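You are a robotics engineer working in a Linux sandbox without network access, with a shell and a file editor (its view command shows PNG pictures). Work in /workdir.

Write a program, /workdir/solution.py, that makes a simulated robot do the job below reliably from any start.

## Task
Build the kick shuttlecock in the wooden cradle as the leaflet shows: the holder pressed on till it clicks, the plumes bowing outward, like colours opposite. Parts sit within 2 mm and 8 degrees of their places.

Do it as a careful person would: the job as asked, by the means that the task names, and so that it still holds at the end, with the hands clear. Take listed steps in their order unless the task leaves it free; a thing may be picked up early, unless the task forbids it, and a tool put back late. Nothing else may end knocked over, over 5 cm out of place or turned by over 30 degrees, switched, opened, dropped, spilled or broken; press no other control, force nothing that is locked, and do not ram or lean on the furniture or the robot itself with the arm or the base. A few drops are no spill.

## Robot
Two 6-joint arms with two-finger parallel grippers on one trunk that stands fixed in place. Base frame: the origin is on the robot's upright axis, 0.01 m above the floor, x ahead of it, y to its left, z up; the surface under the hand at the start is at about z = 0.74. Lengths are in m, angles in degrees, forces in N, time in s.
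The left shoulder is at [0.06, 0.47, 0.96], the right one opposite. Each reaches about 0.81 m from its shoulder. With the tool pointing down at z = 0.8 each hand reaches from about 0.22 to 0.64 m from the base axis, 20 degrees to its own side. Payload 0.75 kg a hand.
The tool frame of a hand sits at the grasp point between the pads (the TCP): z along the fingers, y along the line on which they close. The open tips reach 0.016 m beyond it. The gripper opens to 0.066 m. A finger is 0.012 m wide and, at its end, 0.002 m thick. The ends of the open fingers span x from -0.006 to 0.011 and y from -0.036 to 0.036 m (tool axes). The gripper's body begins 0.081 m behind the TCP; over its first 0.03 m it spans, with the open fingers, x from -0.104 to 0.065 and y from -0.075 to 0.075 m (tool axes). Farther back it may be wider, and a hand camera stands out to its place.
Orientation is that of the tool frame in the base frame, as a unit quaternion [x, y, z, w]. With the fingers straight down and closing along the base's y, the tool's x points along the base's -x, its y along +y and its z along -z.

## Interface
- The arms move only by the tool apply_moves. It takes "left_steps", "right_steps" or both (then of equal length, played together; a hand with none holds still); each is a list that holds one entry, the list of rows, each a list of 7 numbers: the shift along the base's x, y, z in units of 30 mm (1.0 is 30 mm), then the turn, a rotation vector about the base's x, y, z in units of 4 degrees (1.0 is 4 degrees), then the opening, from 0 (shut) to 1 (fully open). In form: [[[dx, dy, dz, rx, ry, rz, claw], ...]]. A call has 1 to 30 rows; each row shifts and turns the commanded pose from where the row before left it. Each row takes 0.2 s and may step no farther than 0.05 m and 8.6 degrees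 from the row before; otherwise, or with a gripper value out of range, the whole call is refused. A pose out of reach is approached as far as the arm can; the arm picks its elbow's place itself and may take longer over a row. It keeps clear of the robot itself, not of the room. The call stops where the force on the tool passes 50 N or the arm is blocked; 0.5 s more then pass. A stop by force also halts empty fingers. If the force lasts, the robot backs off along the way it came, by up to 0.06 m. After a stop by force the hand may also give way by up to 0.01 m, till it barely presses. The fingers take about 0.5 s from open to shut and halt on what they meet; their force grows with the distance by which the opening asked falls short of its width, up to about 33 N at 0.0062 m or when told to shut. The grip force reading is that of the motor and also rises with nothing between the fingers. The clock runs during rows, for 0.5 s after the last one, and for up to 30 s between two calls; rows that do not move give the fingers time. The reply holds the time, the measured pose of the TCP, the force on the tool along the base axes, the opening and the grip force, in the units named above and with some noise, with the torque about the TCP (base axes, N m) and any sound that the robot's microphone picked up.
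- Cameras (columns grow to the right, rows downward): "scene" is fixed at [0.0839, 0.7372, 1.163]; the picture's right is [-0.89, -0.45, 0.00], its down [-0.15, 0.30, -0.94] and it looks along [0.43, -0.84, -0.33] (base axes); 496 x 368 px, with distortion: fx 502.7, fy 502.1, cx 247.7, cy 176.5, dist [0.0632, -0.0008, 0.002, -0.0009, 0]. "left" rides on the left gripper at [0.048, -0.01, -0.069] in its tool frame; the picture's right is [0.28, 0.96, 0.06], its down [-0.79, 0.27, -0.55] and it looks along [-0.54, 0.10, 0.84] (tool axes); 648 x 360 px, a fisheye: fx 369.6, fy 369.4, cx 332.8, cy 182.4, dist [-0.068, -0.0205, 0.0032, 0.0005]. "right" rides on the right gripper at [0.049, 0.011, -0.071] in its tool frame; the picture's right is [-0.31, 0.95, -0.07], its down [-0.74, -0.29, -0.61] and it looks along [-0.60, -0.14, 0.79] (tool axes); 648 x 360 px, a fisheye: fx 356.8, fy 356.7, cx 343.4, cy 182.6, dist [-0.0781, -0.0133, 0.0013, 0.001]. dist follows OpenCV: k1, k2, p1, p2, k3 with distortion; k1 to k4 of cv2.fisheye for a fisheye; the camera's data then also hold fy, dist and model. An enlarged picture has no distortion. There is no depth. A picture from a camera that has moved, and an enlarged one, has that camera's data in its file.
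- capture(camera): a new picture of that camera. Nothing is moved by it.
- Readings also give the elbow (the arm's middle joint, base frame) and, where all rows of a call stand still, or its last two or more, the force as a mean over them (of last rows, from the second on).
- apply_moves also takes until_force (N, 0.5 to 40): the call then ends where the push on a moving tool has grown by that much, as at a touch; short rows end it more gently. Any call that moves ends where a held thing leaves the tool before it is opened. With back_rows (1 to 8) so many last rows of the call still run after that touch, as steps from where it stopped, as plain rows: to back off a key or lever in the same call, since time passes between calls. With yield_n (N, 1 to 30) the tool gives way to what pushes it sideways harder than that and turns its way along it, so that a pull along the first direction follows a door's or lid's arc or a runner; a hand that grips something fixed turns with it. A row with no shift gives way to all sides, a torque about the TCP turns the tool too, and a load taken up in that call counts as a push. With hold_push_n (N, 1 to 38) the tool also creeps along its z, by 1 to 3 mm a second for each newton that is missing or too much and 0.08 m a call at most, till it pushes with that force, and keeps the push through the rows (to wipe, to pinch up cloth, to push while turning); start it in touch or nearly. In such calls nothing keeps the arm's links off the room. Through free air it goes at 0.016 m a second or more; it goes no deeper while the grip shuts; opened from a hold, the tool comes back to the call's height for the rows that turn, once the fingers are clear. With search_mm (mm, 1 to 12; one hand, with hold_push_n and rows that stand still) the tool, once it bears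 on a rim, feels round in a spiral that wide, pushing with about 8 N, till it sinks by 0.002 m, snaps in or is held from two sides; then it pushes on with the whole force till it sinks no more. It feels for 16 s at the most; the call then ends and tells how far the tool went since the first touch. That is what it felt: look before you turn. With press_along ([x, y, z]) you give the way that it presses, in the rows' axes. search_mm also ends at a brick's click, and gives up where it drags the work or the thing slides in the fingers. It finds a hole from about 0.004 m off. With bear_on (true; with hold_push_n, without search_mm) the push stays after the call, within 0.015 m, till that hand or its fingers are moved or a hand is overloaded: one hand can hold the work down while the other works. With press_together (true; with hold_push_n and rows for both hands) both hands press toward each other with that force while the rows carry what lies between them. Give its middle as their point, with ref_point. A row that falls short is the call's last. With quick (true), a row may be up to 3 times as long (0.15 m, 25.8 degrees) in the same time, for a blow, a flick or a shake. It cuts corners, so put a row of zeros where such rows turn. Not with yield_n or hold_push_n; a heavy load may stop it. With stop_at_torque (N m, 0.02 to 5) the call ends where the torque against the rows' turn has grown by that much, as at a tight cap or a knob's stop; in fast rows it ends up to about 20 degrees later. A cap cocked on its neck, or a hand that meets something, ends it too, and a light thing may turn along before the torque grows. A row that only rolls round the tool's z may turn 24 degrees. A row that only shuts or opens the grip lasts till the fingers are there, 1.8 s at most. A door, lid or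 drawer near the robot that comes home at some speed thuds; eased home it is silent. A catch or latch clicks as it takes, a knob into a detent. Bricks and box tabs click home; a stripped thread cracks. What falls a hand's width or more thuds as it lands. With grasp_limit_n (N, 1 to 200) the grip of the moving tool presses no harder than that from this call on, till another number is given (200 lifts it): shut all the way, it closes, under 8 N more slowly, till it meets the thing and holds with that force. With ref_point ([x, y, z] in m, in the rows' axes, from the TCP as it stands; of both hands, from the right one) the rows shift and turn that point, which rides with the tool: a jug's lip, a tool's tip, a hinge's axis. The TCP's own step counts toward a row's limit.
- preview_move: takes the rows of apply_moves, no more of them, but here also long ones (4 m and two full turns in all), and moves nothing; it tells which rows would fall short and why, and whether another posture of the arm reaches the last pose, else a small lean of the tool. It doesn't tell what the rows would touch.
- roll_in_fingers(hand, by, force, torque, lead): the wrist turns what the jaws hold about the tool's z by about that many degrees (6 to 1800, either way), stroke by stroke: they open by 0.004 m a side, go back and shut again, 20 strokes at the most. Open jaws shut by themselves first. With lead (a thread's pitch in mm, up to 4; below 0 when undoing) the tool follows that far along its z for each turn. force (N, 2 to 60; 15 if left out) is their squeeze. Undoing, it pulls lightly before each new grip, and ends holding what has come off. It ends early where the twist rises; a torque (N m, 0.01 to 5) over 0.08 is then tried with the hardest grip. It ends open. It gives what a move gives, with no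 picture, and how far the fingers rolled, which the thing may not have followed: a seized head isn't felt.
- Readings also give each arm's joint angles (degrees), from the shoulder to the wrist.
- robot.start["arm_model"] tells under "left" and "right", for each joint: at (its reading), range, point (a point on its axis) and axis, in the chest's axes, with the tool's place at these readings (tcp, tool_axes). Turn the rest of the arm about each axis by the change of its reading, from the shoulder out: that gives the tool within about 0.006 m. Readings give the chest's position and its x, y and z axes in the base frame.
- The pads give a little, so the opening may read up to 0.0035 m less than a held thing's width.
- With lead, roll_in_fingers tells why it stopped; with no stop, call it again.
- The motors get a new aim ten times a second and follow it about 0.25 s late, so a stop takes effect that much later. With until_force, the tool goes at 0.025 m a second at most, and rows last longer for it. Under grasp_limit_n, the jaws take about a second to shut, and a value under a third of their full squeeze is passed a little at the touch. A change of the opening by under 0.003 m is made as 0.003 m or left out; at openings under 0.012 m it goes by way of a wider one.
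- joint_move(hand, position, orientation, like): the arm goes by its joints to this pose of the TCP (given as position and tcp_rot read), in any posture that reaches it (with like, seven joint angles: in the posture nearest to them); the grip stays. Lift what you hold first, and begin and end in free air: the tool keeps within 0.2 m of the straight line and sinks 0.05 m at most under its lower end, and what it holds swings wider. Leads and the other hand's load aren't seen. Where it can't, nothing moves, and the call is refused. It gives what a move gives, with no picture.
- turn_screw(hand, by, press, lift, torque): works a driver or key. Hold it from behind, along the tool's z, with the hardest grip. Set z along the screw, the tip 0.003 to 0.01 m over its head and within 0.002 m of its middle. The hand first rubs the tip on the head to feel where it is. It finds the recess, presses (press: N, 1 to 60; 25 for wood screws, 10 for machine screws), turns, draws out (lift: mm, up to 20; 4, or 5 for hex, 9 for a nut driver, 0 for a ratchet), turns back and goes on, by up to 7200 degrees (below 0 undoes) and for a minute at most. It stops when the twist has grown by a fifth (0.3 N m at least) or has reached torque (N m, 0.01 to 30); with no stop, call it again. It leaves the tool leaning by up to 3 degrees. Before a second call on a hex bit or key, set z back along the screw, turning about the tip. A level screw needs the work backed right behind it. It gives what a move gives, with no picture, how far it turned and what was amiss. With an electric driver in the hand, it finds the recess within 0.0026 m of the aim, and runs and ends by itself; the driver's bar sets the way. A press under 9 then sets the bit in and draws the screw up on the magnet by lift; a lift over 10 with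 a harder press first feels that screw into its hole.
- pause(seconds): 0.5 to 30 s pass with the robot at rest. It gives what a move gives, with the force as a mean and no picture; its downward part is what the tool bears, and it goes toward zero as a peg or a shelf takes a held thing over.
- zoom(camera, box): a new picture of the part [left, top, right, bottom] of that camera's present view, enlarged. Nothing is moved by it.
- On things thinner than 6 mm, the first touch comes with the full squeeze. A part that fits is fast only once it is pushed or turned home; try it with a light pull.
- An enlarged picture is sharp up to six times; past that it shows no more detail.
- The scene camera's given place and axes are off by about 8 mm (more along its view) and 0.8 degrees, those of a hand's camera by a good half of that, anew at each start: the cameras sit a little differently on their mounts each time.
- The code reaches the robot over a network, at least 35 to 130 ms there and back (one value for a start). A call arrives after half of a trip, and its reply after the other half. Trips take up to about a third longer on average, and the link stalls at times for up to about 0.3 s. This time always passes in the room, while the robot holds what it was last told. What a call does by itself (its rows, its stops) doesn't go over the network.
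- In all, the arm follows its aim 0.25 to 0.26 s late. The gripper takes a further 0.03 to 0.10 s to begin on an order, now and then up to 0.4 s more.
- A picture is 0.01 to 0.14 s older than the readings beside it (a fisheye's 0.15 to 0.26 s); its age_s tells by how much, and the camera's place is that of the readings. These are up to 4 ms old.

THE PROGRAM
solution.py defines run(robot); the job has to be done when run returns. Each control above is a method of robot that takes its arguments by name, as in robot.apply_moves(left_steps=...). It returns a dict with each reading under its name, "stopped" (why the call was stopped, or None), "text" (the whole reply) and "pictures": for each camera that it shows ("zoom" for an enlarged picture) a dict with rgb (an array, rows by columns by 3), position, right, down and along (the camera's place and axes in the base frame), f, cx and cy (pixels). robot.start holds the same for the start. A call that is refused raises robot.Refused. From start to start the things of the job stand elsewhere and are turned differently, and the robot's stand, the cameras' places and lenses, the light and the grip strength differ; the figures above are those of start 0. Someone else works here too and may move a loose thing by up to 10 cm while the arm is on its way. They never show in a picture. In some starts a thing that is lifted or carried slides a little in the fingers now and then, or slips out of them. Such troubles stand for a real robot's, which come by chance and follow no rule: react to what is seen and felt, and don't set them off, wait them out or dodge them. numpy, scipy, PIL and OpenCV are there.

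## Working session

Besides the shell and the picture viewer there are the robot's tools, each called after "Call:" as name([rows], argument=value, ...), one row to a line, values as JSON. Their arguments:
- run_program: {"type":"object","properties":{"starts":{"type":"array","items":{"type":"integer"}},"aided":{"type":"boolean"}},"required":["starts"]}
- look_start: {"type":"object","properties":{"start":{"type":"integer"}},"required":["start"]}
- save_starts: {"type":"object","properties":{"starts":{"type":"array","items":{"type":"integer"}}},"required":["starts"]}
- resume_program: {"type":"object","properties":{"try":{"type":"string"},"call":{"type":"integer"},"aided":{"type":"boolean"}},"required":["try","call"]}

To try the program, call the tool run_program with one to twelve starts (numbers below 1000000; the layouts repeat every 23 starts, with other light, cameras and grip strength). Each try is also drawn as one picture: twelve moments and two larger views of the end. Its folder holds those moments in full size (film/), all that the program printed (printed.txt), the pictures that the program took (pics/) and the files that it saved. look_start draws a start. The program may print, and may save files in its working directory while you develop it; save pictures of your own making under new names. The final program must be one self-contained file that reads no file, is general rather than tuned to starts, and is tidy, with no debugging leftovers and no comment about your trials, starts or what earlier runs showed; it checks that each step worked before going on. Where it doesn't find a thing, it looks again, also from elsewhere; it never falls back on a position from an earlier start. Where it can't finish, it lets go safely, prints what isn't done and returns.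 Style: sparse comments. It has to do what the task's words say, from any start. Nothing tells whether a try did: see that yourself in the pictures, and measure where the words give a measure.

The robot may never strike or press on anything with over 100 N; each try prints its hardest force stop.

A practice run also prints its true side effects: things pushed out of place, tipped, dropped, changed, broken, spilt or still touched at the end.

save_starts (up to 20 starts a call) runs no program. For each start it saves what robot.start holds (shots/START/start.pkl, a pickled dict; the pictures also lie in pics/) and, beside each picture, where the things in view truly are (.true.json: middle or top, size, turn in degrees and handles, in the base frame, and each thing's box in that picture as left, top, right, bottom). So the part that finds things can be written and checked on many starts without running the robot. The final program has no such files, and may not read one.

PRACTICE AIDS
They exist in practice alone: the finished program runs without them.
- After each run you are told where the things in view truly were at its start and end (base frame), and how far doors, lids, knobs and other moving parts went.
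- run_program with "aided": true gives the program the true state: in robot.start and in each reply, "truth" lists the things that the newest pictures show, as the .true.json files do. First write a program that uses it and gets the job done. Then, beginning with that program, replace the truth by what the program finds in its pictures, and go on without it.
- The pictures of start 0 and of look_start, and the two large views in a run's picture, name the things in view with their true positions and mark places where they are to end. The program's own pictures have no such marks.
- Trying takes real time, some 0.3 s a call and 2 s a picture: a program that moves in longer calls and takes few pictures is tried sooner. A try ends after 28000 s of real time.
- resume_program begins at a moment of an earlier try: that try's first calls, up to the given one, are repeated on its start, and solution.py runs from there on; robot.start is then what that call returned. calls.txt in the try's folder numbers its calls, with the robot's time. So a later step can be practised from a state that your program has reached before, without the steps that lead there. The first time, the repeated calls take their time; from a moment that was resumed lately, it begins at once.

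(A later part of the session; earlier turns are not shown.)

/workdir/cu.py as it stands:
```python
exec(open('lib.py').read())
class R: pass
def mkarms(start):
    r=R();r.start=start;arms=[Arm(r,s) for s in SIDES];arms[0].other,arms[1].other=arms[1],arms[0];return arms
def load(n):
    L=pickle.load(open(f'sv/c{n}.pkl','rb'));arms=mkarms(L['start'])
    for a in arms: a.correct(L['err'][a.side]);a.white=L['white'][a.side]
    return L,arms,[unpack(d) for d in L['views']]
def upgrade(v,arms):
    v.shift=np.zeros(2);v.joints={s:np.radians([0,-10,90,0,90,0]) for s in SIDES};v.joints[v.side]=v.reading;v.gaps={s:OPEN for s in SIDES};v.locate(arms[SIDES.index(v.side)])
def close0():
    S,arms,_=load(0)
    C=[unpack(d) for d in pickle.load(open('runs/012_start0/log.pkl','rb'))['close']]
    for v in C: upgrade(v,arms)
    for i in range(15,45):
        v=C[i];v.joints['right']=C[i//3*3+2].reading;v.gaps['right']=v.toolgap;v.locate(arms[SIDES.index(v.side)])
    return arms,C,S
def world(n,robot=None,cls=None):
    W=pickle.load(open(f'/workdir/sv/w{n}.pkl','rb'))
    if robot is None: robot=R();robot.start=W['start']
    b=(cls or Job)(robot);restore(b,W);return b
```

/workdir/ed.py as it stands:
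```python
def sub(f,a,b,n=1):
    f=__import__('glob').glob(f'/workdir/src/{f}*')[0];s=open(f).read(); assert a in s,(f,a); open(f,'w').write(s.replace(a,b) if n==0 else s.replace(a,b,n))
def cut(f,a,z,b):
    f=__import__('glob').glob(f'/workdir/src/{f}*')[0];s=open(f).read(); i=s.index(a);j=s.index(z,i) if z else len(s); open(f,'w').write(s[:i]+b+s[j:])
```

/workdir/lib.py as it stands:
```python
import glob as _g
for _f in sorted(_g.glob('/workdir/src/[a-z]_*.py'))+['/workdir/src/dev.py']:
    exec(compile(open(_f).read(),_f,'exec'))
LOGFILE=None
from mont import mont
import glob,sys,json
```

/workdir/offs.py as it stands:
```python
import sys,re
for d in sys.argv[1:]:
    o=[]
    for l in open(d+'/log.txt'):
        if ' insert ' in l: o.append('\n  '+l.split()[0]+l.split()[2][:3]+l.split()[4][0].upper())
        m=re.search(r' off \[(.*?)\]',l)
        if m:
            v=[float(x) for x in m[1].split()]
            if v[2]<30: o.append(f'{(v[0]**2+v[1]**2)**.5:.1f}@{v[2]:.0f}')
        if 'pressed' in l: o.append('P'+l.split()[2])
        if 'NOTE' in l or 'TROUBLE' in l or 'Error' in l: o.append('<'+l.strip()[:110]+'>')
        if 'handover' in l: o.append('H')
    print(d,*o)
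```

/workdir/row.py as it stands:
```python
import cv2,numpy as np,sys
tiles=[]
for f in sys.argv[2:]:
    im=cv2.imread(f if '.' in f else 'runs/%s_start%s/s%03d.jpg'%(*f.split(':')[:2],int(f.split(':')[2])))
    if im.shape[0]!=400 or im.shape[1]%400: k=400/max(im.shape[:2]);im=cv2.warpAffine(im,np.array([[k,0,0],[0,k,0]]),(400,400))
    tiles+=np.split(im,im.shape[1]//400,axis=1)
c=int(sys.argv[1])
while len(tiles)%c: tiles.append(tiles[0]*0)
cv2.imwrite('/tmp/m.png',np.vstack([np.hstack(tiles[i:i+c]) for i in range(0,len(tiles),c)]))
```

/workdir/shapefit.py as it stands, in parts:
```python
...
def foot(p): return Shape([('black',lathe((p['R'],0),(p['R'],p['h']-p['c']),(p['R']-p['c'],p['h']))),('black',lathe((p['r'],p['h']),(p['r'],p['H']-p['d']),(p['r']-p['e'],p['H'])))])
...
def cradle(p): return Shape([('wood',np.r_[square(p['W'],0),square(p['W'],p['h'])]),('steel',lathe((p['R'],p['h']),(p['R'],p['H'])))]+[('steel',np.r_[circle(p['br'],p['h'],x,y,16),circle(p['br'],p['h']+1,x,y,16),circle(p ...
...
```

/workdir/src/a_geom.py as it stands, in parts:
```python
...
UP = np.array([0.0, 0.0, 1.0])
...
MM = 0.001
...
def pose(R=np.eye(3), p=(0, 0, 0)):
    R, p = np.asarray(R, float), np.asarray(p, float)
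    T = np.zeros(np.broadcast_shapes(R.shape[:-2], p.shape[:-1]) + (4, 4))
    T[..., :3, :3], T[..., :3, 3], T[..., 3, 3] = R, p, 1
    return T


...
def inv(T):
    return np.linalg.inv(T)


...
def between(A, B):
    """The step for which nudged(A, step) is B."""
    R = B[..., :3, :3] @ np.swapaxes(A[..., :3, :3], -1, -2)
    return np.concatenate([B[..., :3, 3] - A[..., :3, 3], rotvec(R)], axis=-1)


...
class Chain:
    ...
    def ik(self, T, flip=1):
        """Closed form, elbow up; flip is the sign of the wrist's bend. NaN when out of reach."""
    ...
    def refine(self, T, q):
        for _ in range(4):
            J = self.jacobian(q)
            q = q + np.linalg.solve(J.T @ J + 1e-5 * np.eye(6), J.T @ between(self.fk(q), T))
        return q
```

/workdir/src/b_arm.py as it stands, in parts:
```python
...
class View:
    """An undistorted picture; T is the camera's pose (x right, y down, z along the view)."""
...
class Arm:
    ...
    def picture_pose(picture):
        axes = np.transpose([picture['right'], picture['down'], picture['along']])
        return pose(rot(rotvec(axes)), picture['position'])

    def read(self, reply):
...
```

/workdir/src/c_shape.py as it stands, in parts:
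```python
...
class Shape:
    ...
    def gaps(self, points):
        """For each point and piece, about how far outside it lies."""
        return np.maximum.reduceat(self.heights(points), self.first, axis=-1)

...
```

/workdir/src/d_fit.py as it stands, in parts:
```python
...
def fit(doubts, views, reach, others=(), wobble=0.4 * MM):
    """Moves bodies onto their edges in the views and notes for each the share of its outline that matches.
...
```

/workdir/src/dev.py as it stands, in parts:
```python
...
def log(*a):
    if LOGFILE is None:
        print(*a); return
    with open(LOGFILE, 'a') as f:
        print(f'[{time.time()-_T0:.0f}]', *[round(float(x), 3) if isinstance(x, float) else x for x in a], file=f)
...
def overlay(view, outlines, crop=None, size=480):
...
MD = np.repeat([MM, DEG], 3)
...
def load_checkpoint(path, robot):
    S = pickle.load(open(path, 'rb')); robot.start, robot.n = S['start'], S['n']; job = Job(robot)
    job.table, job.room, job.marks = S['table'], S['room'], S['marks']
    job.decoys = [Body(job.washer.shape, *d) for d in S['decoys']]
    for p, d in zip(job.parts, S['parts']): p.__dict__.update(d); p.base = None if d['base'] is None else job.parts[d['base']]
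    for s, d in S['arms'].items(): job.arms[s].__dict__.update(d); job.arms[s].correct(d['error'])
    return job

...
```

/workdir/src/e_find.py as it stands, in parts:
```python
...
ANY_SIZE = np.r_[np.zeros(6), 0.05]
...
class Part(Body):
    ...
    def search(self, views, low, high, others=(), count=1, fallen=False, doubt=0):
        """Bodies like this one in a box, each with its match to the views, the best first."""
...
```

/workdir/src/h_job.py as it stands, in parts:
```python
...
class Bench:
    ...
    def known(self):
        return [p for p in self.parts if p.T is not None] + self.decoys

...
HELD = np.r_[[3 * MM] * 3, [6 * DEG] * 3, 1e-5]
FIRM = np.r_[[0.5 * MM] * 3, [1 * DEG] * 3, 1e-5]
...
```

View /tmp/m.png

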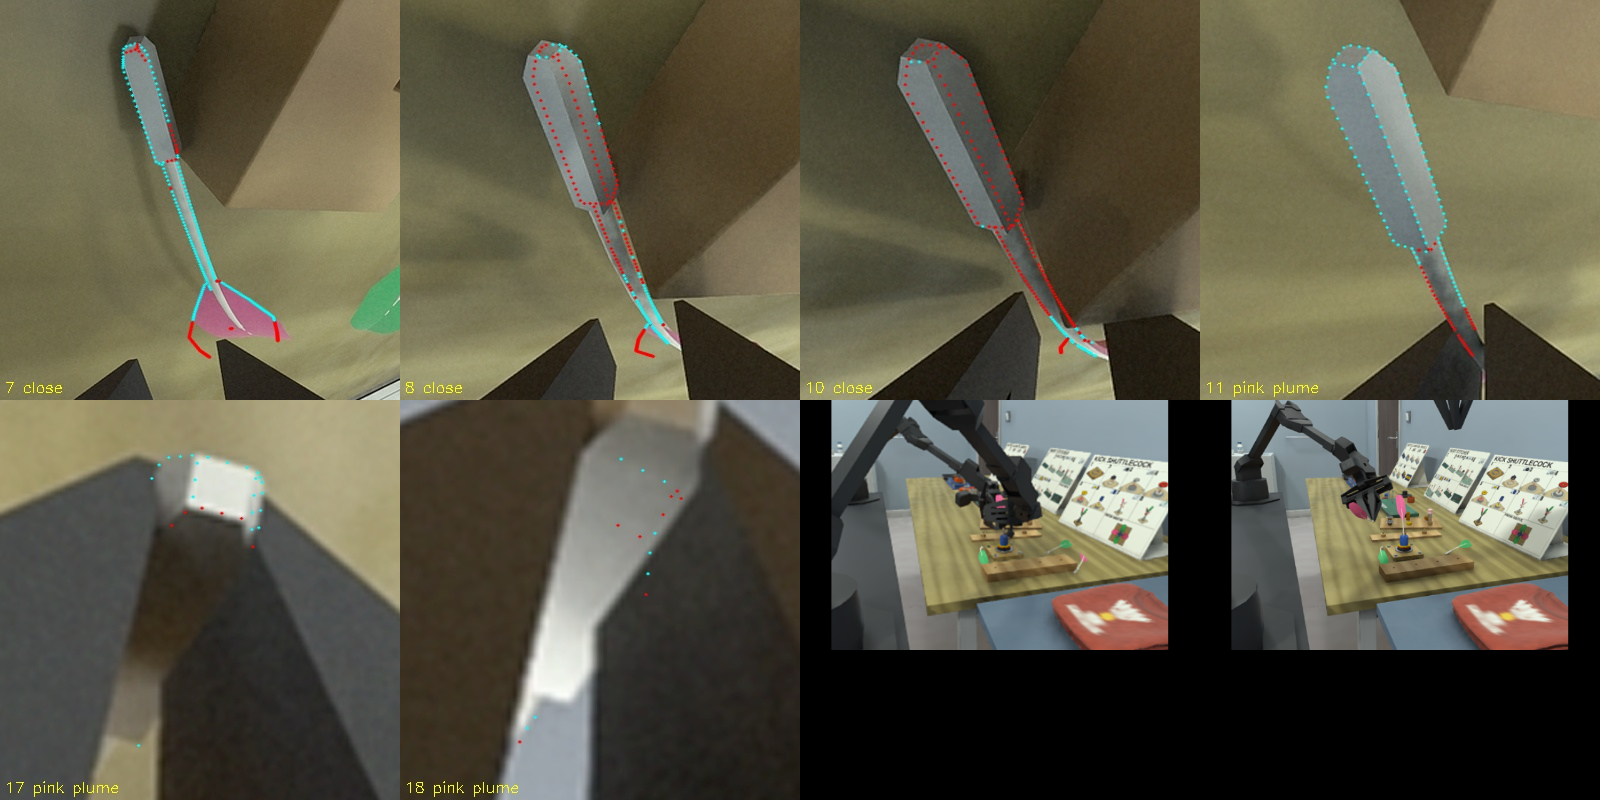

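```bash
cd /workdir
cat >> cu.py <<'E'
def zooms(run): return sorted(glob.glob(f'runs/{run}/pics/*_zoom.png'),key=lambda f:int(f.split('/')[-1].split('_')[0]))
def ckjob(run,n=None):
    f=f'runs/{run}/ck{n}.pkl' if n else sorted(glob.glob(f'runs/{run}/ck*.pkl'),key=lambda f:int(f.split('ck')[-1][:-4]))[-1]
    return load_checkpoint(f,R())
def snapped(run,k,job=None):
    job=job or ckjob(run);S=pickle.load(open(f'runs/{run}/s{k:03d}.pkl','rb'));Z=zooms(run);V=[]
    for d in S['views']:
        v=View.__new__(View);v.__dict__.update(d);v.rgb=cv2.imread(Z[d['number']])[...,::-1].copy();V.append(v)
    for p,d in zip(job.parts,S['parts']): p.__dict__.update(d)
    for s,a in job.arms.items(): a.q,a.gap=V[-1].joints[s],V[-1].gaps[s]
    return job,V,S['before']
def picview(job,f,side,gap=None):
    J=json.load(open(f[:-3]+'json'));J['rgb']=cv2.imread(f)[...,::-1].copy();a=job.arms[side]
    a.q=a.nominal.ik(a.picture_pose(J)@inv(a.given_mount));a.q=a.nominal.refine(a.picture_pose(J)@inv(a.given_mount),a.q)
    if gap is not None: a.gap=gap
    return View(J,a,a.q)
def show(tiles,c=4):
    while len(tiles)%c: tiles.append(tiles[0]*0)
    cv2.imwrite('/tmp/m.png',np.vstack([np.hstack(tiles[i:i+c]) for i in range(0,len(tiles),c)])[...,::-1])
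E
cat > t24.py <<'E'
exec(open('cu.py').read())
import re
tiles=[]
for run in ['031_start1','031_start2','031_start8','031_start14','032_start2','032_start8','032_start15']:
    n=int(re.search(r'CHECKPOINT (\d+) done rubber',open(f'runs/{run}/log.txt').read())[1]);b=ckjob(run,n)
    k=sum('zoom' in l for l in open(f'runs/{run}/calls.txt').readlines()[:n]);Z=zooms(run)
    V=[picview(b,Z[k-2],'left'),picview(b,Z[k-1],'right')];s=b.foot.scale;C=b.cradle.T;o=[]
    for free in ((0,0),(1,0),(1,1)):
        b.cradle.T=C;b.cradle.scale=b.foot.scale=s;b.foot.T=C@pose(p=12*s*MM*UP)
        fit({b.foot:HELD+ANY_SIZE*free[1],b.cradle:FIRM/100+ANY_SIZE*free[0]},V,2*MM,b.known(),1.5*MM)
        o+=[between(pose(p=12*s*MM*UP),inv(b.cradle.T)@b.foot.T)[:5]/MD[:5],round(b.cradle.scale/s,3),round(b.foot.scale/s,3)]
        if free==(0,0) and 'start2' in run: 
            fit.outlines=[x for x in fit.outlines if x.body is b.foot];tiles+=[overlay(v,fit.outlines,1.5,450) for v in V]
    print(run,*o)
show(tiles)
E
python t24.py
```

```text
031_start1 [ 0.24  0.66  0.14 -0.46 -0.29] 1.0 1.0 [ 0.24  0.58 -0.1  -0.76 -0.27] 0.993 1.0 [ 0.26  0.43 -0.23 -1.05 -0.32] 0.994 1.005
031_start2 [-0.13  0.58  1.86 -3.78 -3.02] 1.0 1.0 [-0.08  0.56  2.01 -3.67 -2.88] 1.004 1.0 [-0.07  0.55  1.97 -3.66 -2.86] 1.0 0.996
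031_start8 [ 0.66 -0.3   0.37 -0.24 -0.5 ] 1.0 1.0 [ 0.66 -0.29  0.29 -0.23 -0.56] 0.998 1.0 [ 0.66 -0.29  0.29 -0.22 -0.53] 0.996 0.998
031_start14 [ 0.92  0.63  0.11  0.06 -0.44] 1.0 1.0 [ 0.91  0.63  0.07  0.05 -0.47] 0.999 1.0 [ 0.94  0.63  0.09  0.04 -0.5 ] 1.005 1.007
032_start2 [ 0.02 -0.59  0.59  0.21 -0.73] 1.0 1.0 [-0.   -0.58  0.59  0.21 -0.72] 1.0 1.0 [ 0.02 -0.58  0.58  0.22 -0.74] 1.001 1.003
032_start8 [-0.51 -0.21  0.89 -0.88 -2.11] 1.0 1.0 [-0.51 -0.21  0.78 -0.87 -2.17] 0.997 1.0 [-0.53 -0.21  0.79 -0.87 -2.15] 0.997 1.0
032_start15 [ 0.34 -1.13  0.49  0.38 -1.16] 1.0 1.0 [ 0.33 -1.13  0.43  0.37 -1.17] 0.998 1.0 [ 0.33 -1.14  0.44  0.37 -1.2 ] 1.002 1.005
```

View /tmp/m.png

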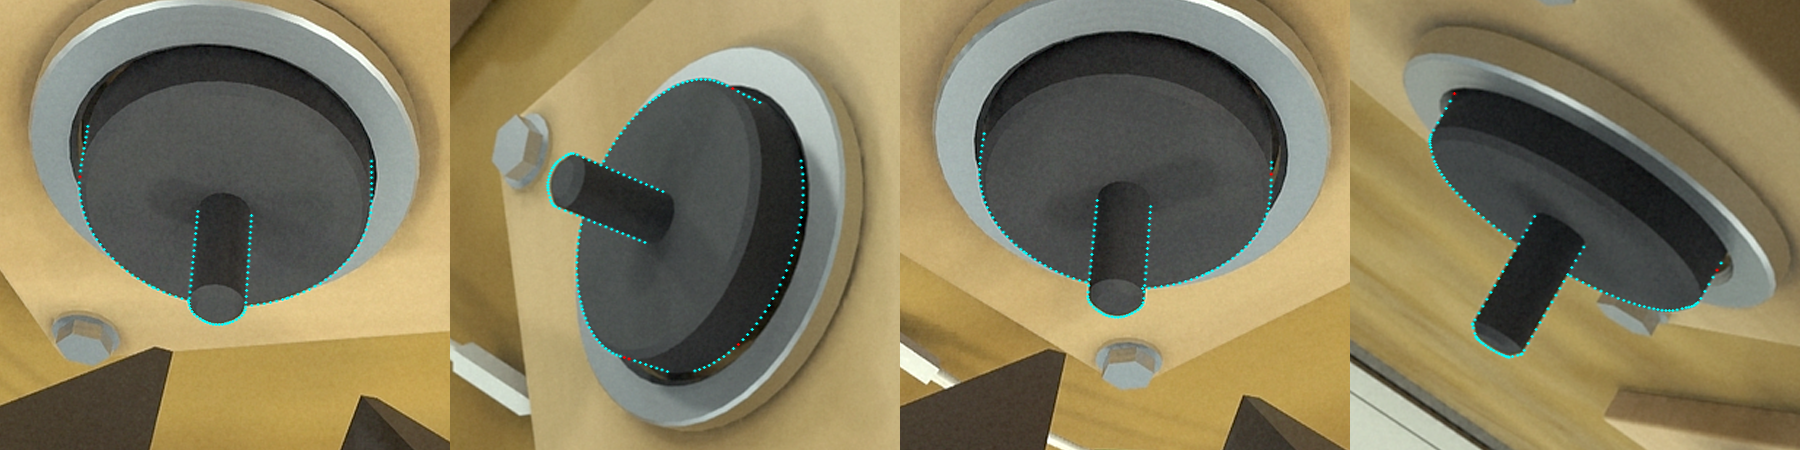

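```bash
cd /workdir && wc -l src/*.py
```

```text
  169 src/a_geom.py
  365 src/b_arm.py
  116 src/c_shape.py
  172 src/d_fit.py
  108 src/dev.py
  212 src/e_find.py
   68 src/f_room.py
  154 src/g_plan.py
  375 src/h_job.py
 1739 total
```

```bash
cd /workdir && cat src/a_geom.py src/b_arm.py
```

```text
from functools import cached_property, lru_cache

import cv2
import numpy as np
from scipy import ndimage, sparse
from scipy.sparse.linalg import spsolve
from scipy.spatial import ConvexHull, cKDTree
from scipy.spatial.distance import cdist
from scipy.spatial.transform import Rotation

SIDES = ('left', 'right')
UP = np.array([0.0, 0.0, 1.0])
DEG = np.pi / 180
MM = 0.001


class Trouble(Exception):
    """A step that did not work."""


# ---------------------------------------------------------------- geometry

def norm(v):
    return np.linalg.norm(v, axis=-1)


def unit(v):
    v = np.asarray(v, float)
    return v / np.maximum(norm(v), 1e-12)[..., None]


def dot(a, b):
    return np.sum(a * b, axis=-1)


def rot(v):
    v = np.array(v, float)
    return Rotation.from_rotvec(v.reshape(-1, 3)).as_matrix().reshape(v.shape + (3,))


def rotvec(R):
    return Rotation.from_matrix(np.array(R).reshape(-1, 3, 3)).as_rotvec().reshape(R.shape[:-1])


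def pose(R=np.eye(3), p=(0, 0, 0)):
    R, p = np.asarray(R, float), np.asarray(p, float)
    T = np.zeros(np.broadcast_shapes(R.shape[:-2], p.shape[:-1]) + (4, 4))
    T[..., :3, :3], T[..., :3, 3], T[..., 3, 3] = R, p, 1
    return T


def turn(axis, angle):
    return pose(rot(np.multiply.outer(angle, np.eye(3)['xyz'.index(axis)])))


def inv(T):
    return np.linalg.inv(T)


def apply(T, points):
    points = np.asarray(points, float)
    moved = points @ np.swapaxes(T[..., :3, :3], -1, -2)
    return moved + (T[..., :3, 3] if points.ndim == 1 else T[..., None, :3, 3])


def shifted(T, by):
    return pose(T[..., :3, :3], T[..., :3, 3] + by)


def nudged(T, step):
    """T shifted by step[:3] and turned about its own origin by step[3:]."""
    return pose(rot(step[..., 3:]) @ T[..., :3, :3], T[..., :3, 3] + step[..., :3])


def between(A, B):
    """The step for which nudged(A, step) is B."""
    R = B[..., :3, :3] @ np.swapaxes(A[..., :3, :3], -1, -2)
    return np.concatenate([B[..., :3, 3] - A[..., :3, 3], rotvec(R)], axis=-1)


def grid(*axes):
    return [a.ravel() for a in np.meshgrid(*axes, indexing='ij')]


def thinned(points, cell):
    """The highest of the points in each cell."""
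    points = points[np.argsort(-points[:, 2])]
    return points[np.unique(np.floor(points / cell) @ [1e8, 1e4, 1], return_index=True)[1]]


def angle_about(axis, a, b):
    return np.arctan2(dot(np.cross(a, b), axis), dot(a, b) - dot(a, axis) * dot(b, axis))


def wrap(angle, period=2 * np.pi):
    return (angle + period / 2) % period - period / 2


class Chain:
    """Kinematics of one arm: a waist, two pitch joints and a spherical wrist."""
    USED = [0, 1, 3, 4, 5, 6]

    def __init__(self, start, side, zero_error=np.zeros(6), base_error=np.zeros(6)):
        model = start['arm_model'][side]
        chest = pose(np.transpose(start['chest axes']), start['chest position'])
        base = pose(p=model['point'][0])
        chest = chest @ nudged(base, base_error) @ inv(base)
        self.q0 = np.radians(model['at'])[self.USED] - zero_error
        self.range = np.radians(model['range'])[self.USED]
        self.points = apply(chest, np.array(model['point'])[self.USED])
        self.axes = unit(np.array(model['axis'])[self.USED] @ chest[:3, :3].T)
        tool = chest @ pose(np.transpose(model['tool_axes']), model['tcp'])
        self.tool = pose(rot(rotvec(tool[:3, :3])), tool[:3, 3])
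        self.shoulder = self.points[1]

    def frames(self, q):
        R = rot((q - self.q0)[..., None] * self.axes)
        steps = pose(R, self.points - (R @ self.points[:, :, None])[..., 0])
        out = [steps[..., 0, :, :]]
        for i in range(1, 6):
            out.append(out[-1] @ steps[..., i, :, :])
        return out

    def fk(self, q):
        return self.frames(q)[-1] @ self.tool

    def links(self, q):
        """Shoulder, elbow and wrist."""
        frames = self.frames(q)
        return np.stack([apply(frames[i], self.points[i]) for i in (1, 2, 4)], axis=-2)

    def jacobian(self, q):
        frames = self.frames(q)
        tcp = apply(frames[-1], self.tool[:3, 3])
        axes = np.array([F[:3, :3] @ a for F, a in zip(frames, self.axes)])
        points = np.array([apply(F, p) for F, p in zip(frames, self.points)])
        return np.vstack([np.cross(axes, tcp - points).T, axes.T])

    def ik(self, T, flip=1):
        """Closed form, elbow up; flip is the sign of the wrist's bend. NaN when out of reach."""
        a, P = self.axes, self.points
        move = T @ inv(self.tool)
        reach = apply(move, P[4]) - P[1]
        upper, fore, span = norm(P[2] - P[1]), norm(P[4] - P[2]), norm(reach)
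        d = np.zeros(reach.shape[:-1] + (6,))
        bend = (span ** 2 - upper ** 2 - fore ** 2) / (2 * upper * fore)
        d[..., 0] = angle_about(a[0], P[4] - P[1], reach)
        d[..., 2] = np.arccos(np.clip(bend, -1, 1)) - angle_about(a[2], P[2] - P[1], P[4] - P[2])

        def joint(i):
            return rot(d[..., i, None] * a[i])

        def back(R, v):
            return np.einsum('...ji,...j->...i', R, v)

        d[..., 1] = angle_about(a[1], P[2] - P[1] + joint(2) @ (P[4] - P[2]), back(joint(0), reach))
        rest = np.swapaxes(joint(0) @ joint(1) @ joint(2), -1, -2) @ move[..., :3, :3]
        forward = a[3] * np.sign(a[3] @ (P[4] - P[2]))
        along = rest @ self.tool[:3, 2]
        d[..., 4] = flip * np.arccos(np.clip(along @ forward, -1, 1)) - angle_about(a[4], forward, self.tool[:3, 2])
        d[..., 3] = angle_about(a[3], joint(4) @ self.tool[:3, 2], along)
        d[..., 5] = angle_about(a[5], self.tool[:3, 0], back(joint(3) @ joint(4), rest @ self.tool[:3, 0]))
        return np.where((np.abs(bend) < 1)[..., None], wrap(self.q0 + d), np.nan)

    def refine(self, T, q):
        for _ in range(4):
            J = self.jacobian(q)
            q = q + np.linalg.solve(J.T @ J + 1e-5 * np.eye(6), J.T @ between(self.fk(q), T))
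        return q


# ---------------------------------------------------------------- arms and their cameras

OPEN = 0.066
MOVE_NOISE = np.repeat([0.33 * MM, 0.15 * DEG], 3)
STIFFNESS = np.array([200, 235, 290, 43, 56, 10])
# Bend of each joint for each metre that the upper arm and forearm reach out, and for a level hand.
SAG = np.array([(0, 0, 0), (2.5, 2.1, 0.31), (0, 1.45, 0.1), (0, 0, 0.55), (0, 0, 0.42), (0, 0, 0)]) * DEG


class View:
    """An undistorted picture; T is the camera's pose (x right, y down, z along the view)."""

    def __init__(self, picture, arm, q):
        self.rgb, self.f = picture['rgb'], picture['f']
        self.centre = np.array([picture['cx'], picture['cy']])
        self.size = np.array(self.rgb.shape[1::-1])
        self.shift = np.zeros(3)
        self.number = new_picture()  # dev
        self.side = arm.side
        self.joints = {arm.side: q, arm.other.side: arm.other.q}
        self.gaps = {a.side: a.gap for a in (arm, arm.other)}
        self.locate(arm)

    def locate(self, arm):
        self.tools = {a.side: a.chain.fk(self.joints[a.side]) for a in (arm, arm.other)}
        self.T, self.white = self.tools[arm.side] @ arm.mount, arm.white

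    @cached_property
    def image(self):
        return cv2.GaussianBlur(np.float32(self.rgb / self.white), (0, 0), 0.6)

    @cached_property
    def clear(self):
        """1 where the picture shows the room, 0 where a hand is in the way."""
        uv = np.transpose(grid(*(np.arange(3.5, n, 8) for n in self.size)))
        hidden = self.behind_hands(self.T[:3, 3] + self.ray(uv)).reshape(len(np.arange(3.5, self.size[0], 8)), -1).T
        return cv2.resize(cv2.erode(np.float32(~hidden), None), tuple(self.size))

    def project(self, points):
        local = (np.asarray(points) - self.T[:3, 3] - self.shift) @ self.T[:3, :3]
        return self.f * local[..., :2] / np.maximum(local[..., 2:], 1e-4) + self.centre

    def ray(self, uv):
        xy = (np.asarray(uv) - self.centre) / self.f
        return unit(np.concatenate([xy, np.ones_like(xy[..., :1])], axis=-1)) @ self.T[:3, :3].T

    def behind_hands(self, points):
        hidden = np.zeros(len(points), bool)
        for side, T in self.tools.items():
            crossed = hand_shape(self.gaps[side]).crossed(apply(inv(T), points), apply(inv(T), self.T[:3, 3]), 0.6 * MM)
            hidden |= crossed[:, :FINGER_PIECES if side == self.side else None].any(1)
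        return hidden


class Arm:
    """One arm: its calibration, its last readings and the pose it was last told."""

    def __init__(self, robot, side):
        self.robot, self.side, self.other = robot, side, None
        self.nominal = Chain(robot.start, side)
        self.lens = robot.start['pictures'][side]
        self.given_mount = inv(self.nominal.tool) @ self.picture_pose(self.lens)
        self.correct(np.zeros(18))
        self.white = np.full(3, 210.0)
        self.opening = OPEN
        self.read(robot.start)
        self.anchor(0)
        self.adrift = np.zeros(6, bool)

    def correct(self, error):
        """Sets the errors of the joints' zeros, of the arm's base and of the camera's mount."""
        self.error = error
        self.chain = Chain(self.robot.start, self.side, error[:6], error[6:12])
        self.mount = nudged(self.given_mount, error[12:])

    @staticmethod
    def picture_pose(picture):
        axes = np.transpose([picture['right'], picture['down'], picture['along']])
        return pose(rot(rotvec(axes)), picture['position'])

    def read(self, reply):
        T = pose(Rotation.from_quat(reply[self.side + '_tcp_rot']).as_matrix(), reply[self.side + '_position'])
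        q = np.radians(reply[self.side + '_joint angles'])[Chain.USED]
        weight = np.repeat([20.0, 1.0], 3)
        J = self.nominal.jacobian(q) * weight[:, None]
        self.q = q + np.linalg.solve(J.T @ J + np.eye(6), J.T @ (weight * between(self.nominal.fk(q), T)))
        self.gap = reply[self.side + '_finger_gap']
        self.wrench = np.r_[reply[self.side + '_contact_force'], reply[self.side + '_torque']]

    @property
    def T(self):
        return self.chain.fk(self.q)

    def sag(self, q):
        """How far the arm's own weight bends each joint."""
        shoulder, elbow, wrist = self.nominal.links(q)
        levers = SAG @ [elbow - shoulder, wrist - elbow, self.nominal.fk(q)[:3, 2]]
        return dot(np.cross(UP, levers), self.nominal.jacobian(q)[3:].T)

    def slack(self, q):
        """Half of each joint's dead band, which grows with its load."""
        out = norm((self.nominal.links(q)[2] - self.nominal.shoulder)[:2])
        return np.array([0.28, 0.25 + 1.7 * out ** 2, 0.42, 0.12, 0.09, 0.26]) * DEG

    @property
    def aim(self):
        return self.nominal.refine(self.command, self.q)

    @property
    def lead(self):
        """How far each joint's aim is ahead of it."""
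        return self.aim + self.sag(self.q) - self.q

    def anchor(self, lead):
        """Works out the commanded pose, which the robot does not tell."""
        self.command = self.nominal.fk(self.q - self.sag(self.q) + lead)
        self.forget_bands()

    def forget_bands(self):
        slack = self.slack(self.q)
        self.band = np.outer([-1, 1], slack)
        self.doubt = np.kron(np.ones((2, 2)), np.eye(6) * (0.1 * DEG) ** 2) + np.kron(2 * np.eye(2) - 1, np.diag(slack / 5) ** 2)

    def play(self, poses, **options):
        """Sends the commanded pose through these poses, one row each."""
        before, aim, command = self.q, self.aim, self.command
        for first in range(0, len(poses), 30):
            rows = []
            for T in poses[first:first + 30]:
                step = between(self.command, T)
                step = np.r_[step[:3].round(4), (step[3:] / DEG).round(1) * DEG]
                self.command = nudged(self.command, step)
                rows.append(np.r_[step[:3] / 0.03, step[3:] / (4 * DEG), self.opening / OPEN].tolist())
            reply = self.robot.apply_moves(**{self.side + '_steps': [rows]}, **options)
            self.read(reply)
            note(reply, self)  # dev
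            if reply['stopped']:
                self.anchor(-self.wrench @ self.nominal.jacobian(self.q) / STIFFNESS * [0.5, 1, 1, 0, 0, 0])
                self.adrift[:] = True
                raise Trouble(f'the {self.side} arm was stopped: {reply["stopped"]}')
        record(self, before, aim, len(poses))  # dev
        self.learn_bands(self.q - before, self.aim - aim, norm(between(command, self.command)[3:]) > 0.05 * DEG)
        return reply

    def learn_bands(self, moved, told, turned):
        """Kalman step: a joint that has just moved rests at the edge of its dead band."""
        if np.abs(moved).max() > 25 * DEG:
            self.forget_bands()
        noise = inv(self.nominal.jacobian(self.q)) * MOVE_NOISE
        drift = turned * 2 * noise[:, 3:] @ noise[:, 3:].T + np.eye(6) * (0.01 * DEG + 0.005 * norm(moved)) ** 2
        self.doubt = self.doubt + np.kron(np.ones((2, 2)), drift)
        lead, way = self.lead, np.sign(moved) * (np.abs(moved) > 0.09 * DEG) * (moved * told > 0)
        side, joint = np.nonzero([(way < 0) | (way == 0) & (lead < self.band[0]), (way > 0) | (way == 0) & (lead > self.band[1])])
        k = 6 * side + joint
        spread = self.doubt[np.ix_(k, k)] + noise[joint, :3] @ noise[joint, :3].T + np.eye(len(k)) * (0.04 * DEG) ** 2
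        gain = self.doubt[:, k] @ inv(spread)
        self.band = self.band + (gain @ (lead[joint] - self.band[side, joint])).reshape(2, 6)
        self.doubt = self.doubt - gain @ self.doubt[k]

    def follow(self, path, pace=1.0):
        """Goes through these joint positions; pace is the share of the longest row."""
        aims = [self.aim]
        for last, q in zip([self.q, *path], path):
            aims.append(q - self.sag(q) + np.clip((q - last) / DEG, -1, 1) * self.slack(q))
        fine = self.nominal.fk(np.concatenate([np.linspace(a, b, 200) for a, b in zip(aims, aims[1:])]))
        steps = between(fine[:-1], fine[1:])
        length = np.r_[0, np.cumsum(np.maximum(norm(steps[:, :3]) / 0.04, norm(steps[:, 3:]) / (6.5 * DEG)))]
        marks = np.linspace(0, length[-1], int(length[-1] / pace) + 2)[1:-1]
        self.play(list(fine[np.searchsorted(length, marks)]) + [fine[-1]] * 3)
        known = self.adrift & (np.abs(q - last) > 3 * DEG)
        if known.any():
            self.anchor(np.where(known, np.sign(q - last) * self.slack(q), self.lead))
            self.adrift &= ~known

    def glide(self, goal, row=4 * MM, **options):
        """A straight move in which each joint is told to lead by its dead band."""
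        step = between(self.T, goal)
        count = int(max(norm(step[:3]) / row, norm(step[3:]) / (2 * DEG))) + 1
        path = [self.chain.refine(nudged(self.T, step * min(k / count, 1)), self.q) for k in range(count + 2)]
        need = path[-1] - self.q
        lead = np.select([need < -0.1 * DEG, need > 0.1 * DEG], self.band, self.lead)
        return self.play([self.nominal.fk(q - self.sag(q) + lead) for q in path], **options)

    def creep(self, point, miss, within):
        """A small move of a point of the tool: the pure shift with the least expected error."""
        rng = np.random.default_rng(0)
        J = self.chain.jacobian(self.q)
        effect = J[:3] - skew(self.T[:3, :3] @ point) @ J[3:]
        told = inv(self.nominal.jacobian(self.aim))[:, :3]
        luck = rng.multivariate_normal(np.zeros(12), self.doubt, 16, check_valid='ignore').reshape(-1, 2, 6)
        luck += rng.normal(0, MOVE_NOISE[:3], (16, 1, 3)) @ told.T
        room = self.band - self.lead + np.r_[luck, -luck]
        best = np.zeros((1, 3))
        for spread in np.geomspace(norm(miss) + 4 * MM, 0.15 * MM, 5):
            shifts = np.r_[best, np.resize(best, (600, 3)) + rng.normal(0, spread, (600, 3))].round(4)
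            shifts = shifts[norm(shifts) > 0.6 * MM]
            change = (shifts @ told.T)[:, None]
            cost = np.mean(norm(((change - np.clip(change, room[:, 0], room[:, 1])) @ effect.T - miss) / within) ** 2, axis=1)
            best = shifts[np.argsort(cost)[:20]]
        self.play([shifted(self.command, best[0])] * 2)

    def settle(self, goal, point, within, tries=8):
        """Brings a point of the tool to where the goal pose has it; within is the tolerance on each axis."""
        for _ in range(tries):
            miss = apply(goal, point) - apply(self.T, point)
            if norm(miss) > 9 * MM or norm(between(self.T, goal)[3:]) > 2.5 * DEG:
                self.glide(goal)
            elif norm(miss / within) > 1:
                self.creep(point, miss, within)
            else:
                break
        return apply(goal, point) - apply(self.T, point)

    def grip(self, opening, force=200):
        if abs(opening - self.opening) > MM or not opening:
            self.opening = opening
            self.play([self.command] * 3, grasp_limit_n=force)

    def press(self, point, force):
        """Pushes down at a point of the tool by winding up the soft joints; gives the sounds heard."""
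        J = self.chain.jacobian(self.q)
        bend = (J[:3] - skew(self.T[:3, :3] @ point) @ J[3:]).T @ (-force * UP) / STIFFNESS
        poses = list(self.nominal.fk(np.linspace(self.aim, self.aim + bend, int(force / 2) + 2)))
        bands = self.band, self.doubt
        try:
            return str(self.play(poses + poses[-1:] * 2).get('heard'))
        finally:
            log('  pressed', force, self.wrench[:3], self.T[:3, 3] / MM)  # dev
            self.play(poses[:0:-2] + poses[:1] * 2)
            self.band, self.doubt = bands

    def zoom(self, direction, half_angle):
        """Enlarged picture round a direction given in the camera's axes."""
        lens = self.lens
        theta = np.arccos(unit(direction)[2])
        radius = theta * (1 + np.polyval(np.r_[lens['dist'][::-1], 0], theta ** 2))
        middle = unit(direction[:2]) * radius * lens['f'] + [lens['cx'], lens['cy']]
        size = lens['rgb'].shape[1::-1]
        half = max(half_angle * lens['f'], 30)
        middle = np.clip(middle, 0, size)
        box = np.r_[np.clip(middle - half, 0, size), np.clip(middle + half, 0, size)]
        picture = self.robot.zoom(camera=self.side, box=[int(round(x)) for x in box])['pictures']['zoom']
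        return View(picture, self, self.nominal.refine(self.picture_pose(picture) @ inv(self.given_mount), self.q))

    def look(self, point, radius):
        local = apply(inv(self.T @ self.mount), point)
        return self.zoom(local, np.arctan(radius / norm(local)))


# ---------------------------------------------------------------- self-calibration

def skew(v):
    return np.cross(np.eye(3), v[..., None, :])


def nearest_point(origins, rays):
    across = np.eye(3) - rays[:, :, None] * rays[:, None, :]
    return np.linalg.solve(across.sum(0) + 1e-9 * np.eye(3), np.einsum('nij,nj->i', across, origins))


def feature_tracks(views):
    """Lists of (view number, pixel) that show one and the same point of the room."""
    sift, matcher = cv2.SIFT_create(1500, contrastThreshold=0.02), cv2.BFMatcher()
    greys = [cv2.cvtColor(v.rgb, cv2.COLOR_RGB2GRAY) for v in views]
    features = []
    for view, grey in zip(views, greys):
        brightest = np.percentile([g for v, g in zip(views, greys) if v.side == view.side], 80, axis=0)
        room = cv2.erode(np.uint8(brightest > 0.55 * np.median(brightest)), np.ones((15, 15)))
        keys, codes = sift.detectAndCompute(grey, room)
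        keep = [i for i, k in enumerate(keys) if k.size < 12]
        codes = codes[keep]
        features.append((np.array([keys[i].pt for i in keep]) - 0.25, np.sqrt(codes / codes.sum(1, keepdims=True))))
    parent = {}

    def root(node):
        while parent.setdefault(node, node) != node:
            node = parent[node]
        return node

    for i, (uv_i, codes_i) in enumerate(features):
        for j, (uv_j, codes_j) in enumerate(features[:i]):
            pairs = np.array([(a.queryIdx, a.trainIdx) for a, b in matcher.knnMatch(codes_i, codes_j, k=2)
                              if a.distance < 0.75 * b.distance])
            if len(pairs) < 16:
                continue
            a = (uv_i[pairs[:, 0]] - views[i].centre) / views[i].f
            b = (uv_j[pairs[:, 1]] - views[j].centre) / views[j].f
            _, good = cv2.findEssentialMat(a, b, np.eye(3), cv2.RANSAC, 0.999, 1 / views[i].f)
            if good is not None and good.sum() >= 14:
                for m, n in pairs[good.ravel() > 0]:
                    parent[root((i, m))] = root((j, n))
    tracks = {}
    for node in list(parent):
        tracks.setdefault(root(node), []).append((node[0], features[node[0]][0][node[1]]))
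    return [t for t in tracks.values() if len({i for i, _ in t}) == len(t) >= 3]


def camera_poses(arms, views):
    """Where the arms' models put the views, and how that changes with the arms' errors."""
    model, slope = np.zeros((len(views), 4, 4)), np.zeros((len(views), 6, 2, 18))
    for k, arm in enumerate(arms):
        own = [i for i, v in enumerate(views) if v.side == arm.side]
        q, error = np.array([views[i].joints[arm.side] for i in own]), arm.error
        model[own] = arm.chain.fk(q) @ arm.mount
        for j, step in enumerate(1e-6 * np.eye(18)):
            arm.correct(error + step)
            slope[own, :, k, j] = between(model[own], arm.chain.fk(q) @ arm.mount) / 1e-6
        arm.correct(error)
    return model, slope.reshape(-1, 36)


def calibrate(arms, views):
    """Bundle adjustment for the arms' errors; gives the points of the room that it used."""
    points, seen = [], []
    for track in feature_tracks(views):
        origins = np.array([views[i].T[:3, 3] for i, _ in track])
        rays = np.array([views[i].ray(uv) for i, uv in track])
        point = nearest_point(origins, rays)
        if dot(unit(point - origins), rays).min() > np.cos(0.12) and 0.1 < norm(point - origins).min() < 1.2:
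            seen += [(i, len(points), *((uv - views[i].centre) / views[i].f)) for i, uv in track]
            points.append(point)
    if len(points) < 60:
        raise Trouble('too few features in the pictures to calibrate the arms')
    points, seen = np.array(points), np.array(seen)
    cam, pt, xy = seen[:, 0].astype(int), seen[:, 1].astype(int), seen[:, 2:]
    gain = np.array([v.f for v in views])[cam] / 0.3
    poses, n = np.array([v.T for v in views]), len(views)
    tie = np.tile(np.repeat([1 / (0.35 * MM), 1 / (0.045 * DEG)], 3), n)
    prior = np.tile(1 / np.repeat([0.8 * DEG, 2.5 * DEG, 3 * MM, 0.25 * DEG, 4 * MM, 0.4 * DEG], 3), 2)
    for step in range(30):
        R, offset = poses[cam, :3, :3], points[pt] - poses[cam, :3, 3]
        local = np.einsum('nji,nj->ni', R, offset)
        miss = (local[:, :2] / local[:, 2:] - xy) * gain[:, None]
        weight = 1 / np.hypot(1, norm(miss) / max(1.5, 60 * 0.75 ** step))
        P = np.concatenate([np.tile(np.eye(2), (len(cam), 1, 1)), -(local[:, :2] / local[:, 2:])[..., None]], axis=2)
        P = P @ np.swapaxes(R, 1, 2) * (gain * weight / local[:, 2])[:, None, None]
        columns = np.c_[36 + 6 * cam[:, None] + np.arange(6), 36 + 6 * n + 3 * pt[:, None] + np.arange(3)]
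        J = sparse.csr_matrix((np.concatenate([-P, P @ skew(offset), P], axis=2).ravel(),
                               (np.repeat(np.arange(2 * len(cam)), 9), np.repeat(columns, 2, axis=0).ravel())))
        model, slope = camera_poses(arms, views)
        K = np.diag(np.r_[prior, tie])
        K[36:, :36] = -tie[:, None] * slope
        off = np.r_[prior * np.ravel([arm.error for arm in arms]), tie * between(model, poses).ravel()]
        H = J.T @ J + sparse.block_diag([K.T @ K, sparse.identity(points.size) * 10])
        change = -spsolve(H.tocsc(), J.T @ (miss * weight[:, None]).ravel() + np.r_[K.T @ off, np.zeros(points.size)])
        for arm, part in zip(arms, change[:36].reshape(2, 18)):
            arm.correct(arm.error + part)
        poses = nudged(poses, change[36:36 + 6 * n].reshape(n, 6))
        points = points + change[36 + 6 * n:].reshape(-1, 3)
    for arm in arms:
        own = [v for v in views if v.side == arm.side]
        pixels = np.concatenate([cv2.blur(v.rgb, (4, 4))[::4, ::4].reshape(-1, 3) for v in own]).astype(float)
        paleness = pixels[:, :2].mean(1) + pixels.min(1)
        arm.white = np.median(pixels[paleness >= np.percentile(paleness, 96)], axis=0)
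        for view in own:
            view.locate(arm)
        log(arm.side, arm.error / np.repeat([DEG, DEG, MM, DEG, MM, DEG], 3), arm.white)  # dev
    log('calib', len(points), np.median(norm(miss)), off[36:].reshape(-1, 6).std(0))  # dev
    for view, T in zip(views, poses):
        view.T = T
    if np.median(norm(miss)) > 2:
        raise Trouble('the calibration of the arms does not fit the pictures')
    return points[np.bincount(pt, norm(miss) < 2) >= 3]
```

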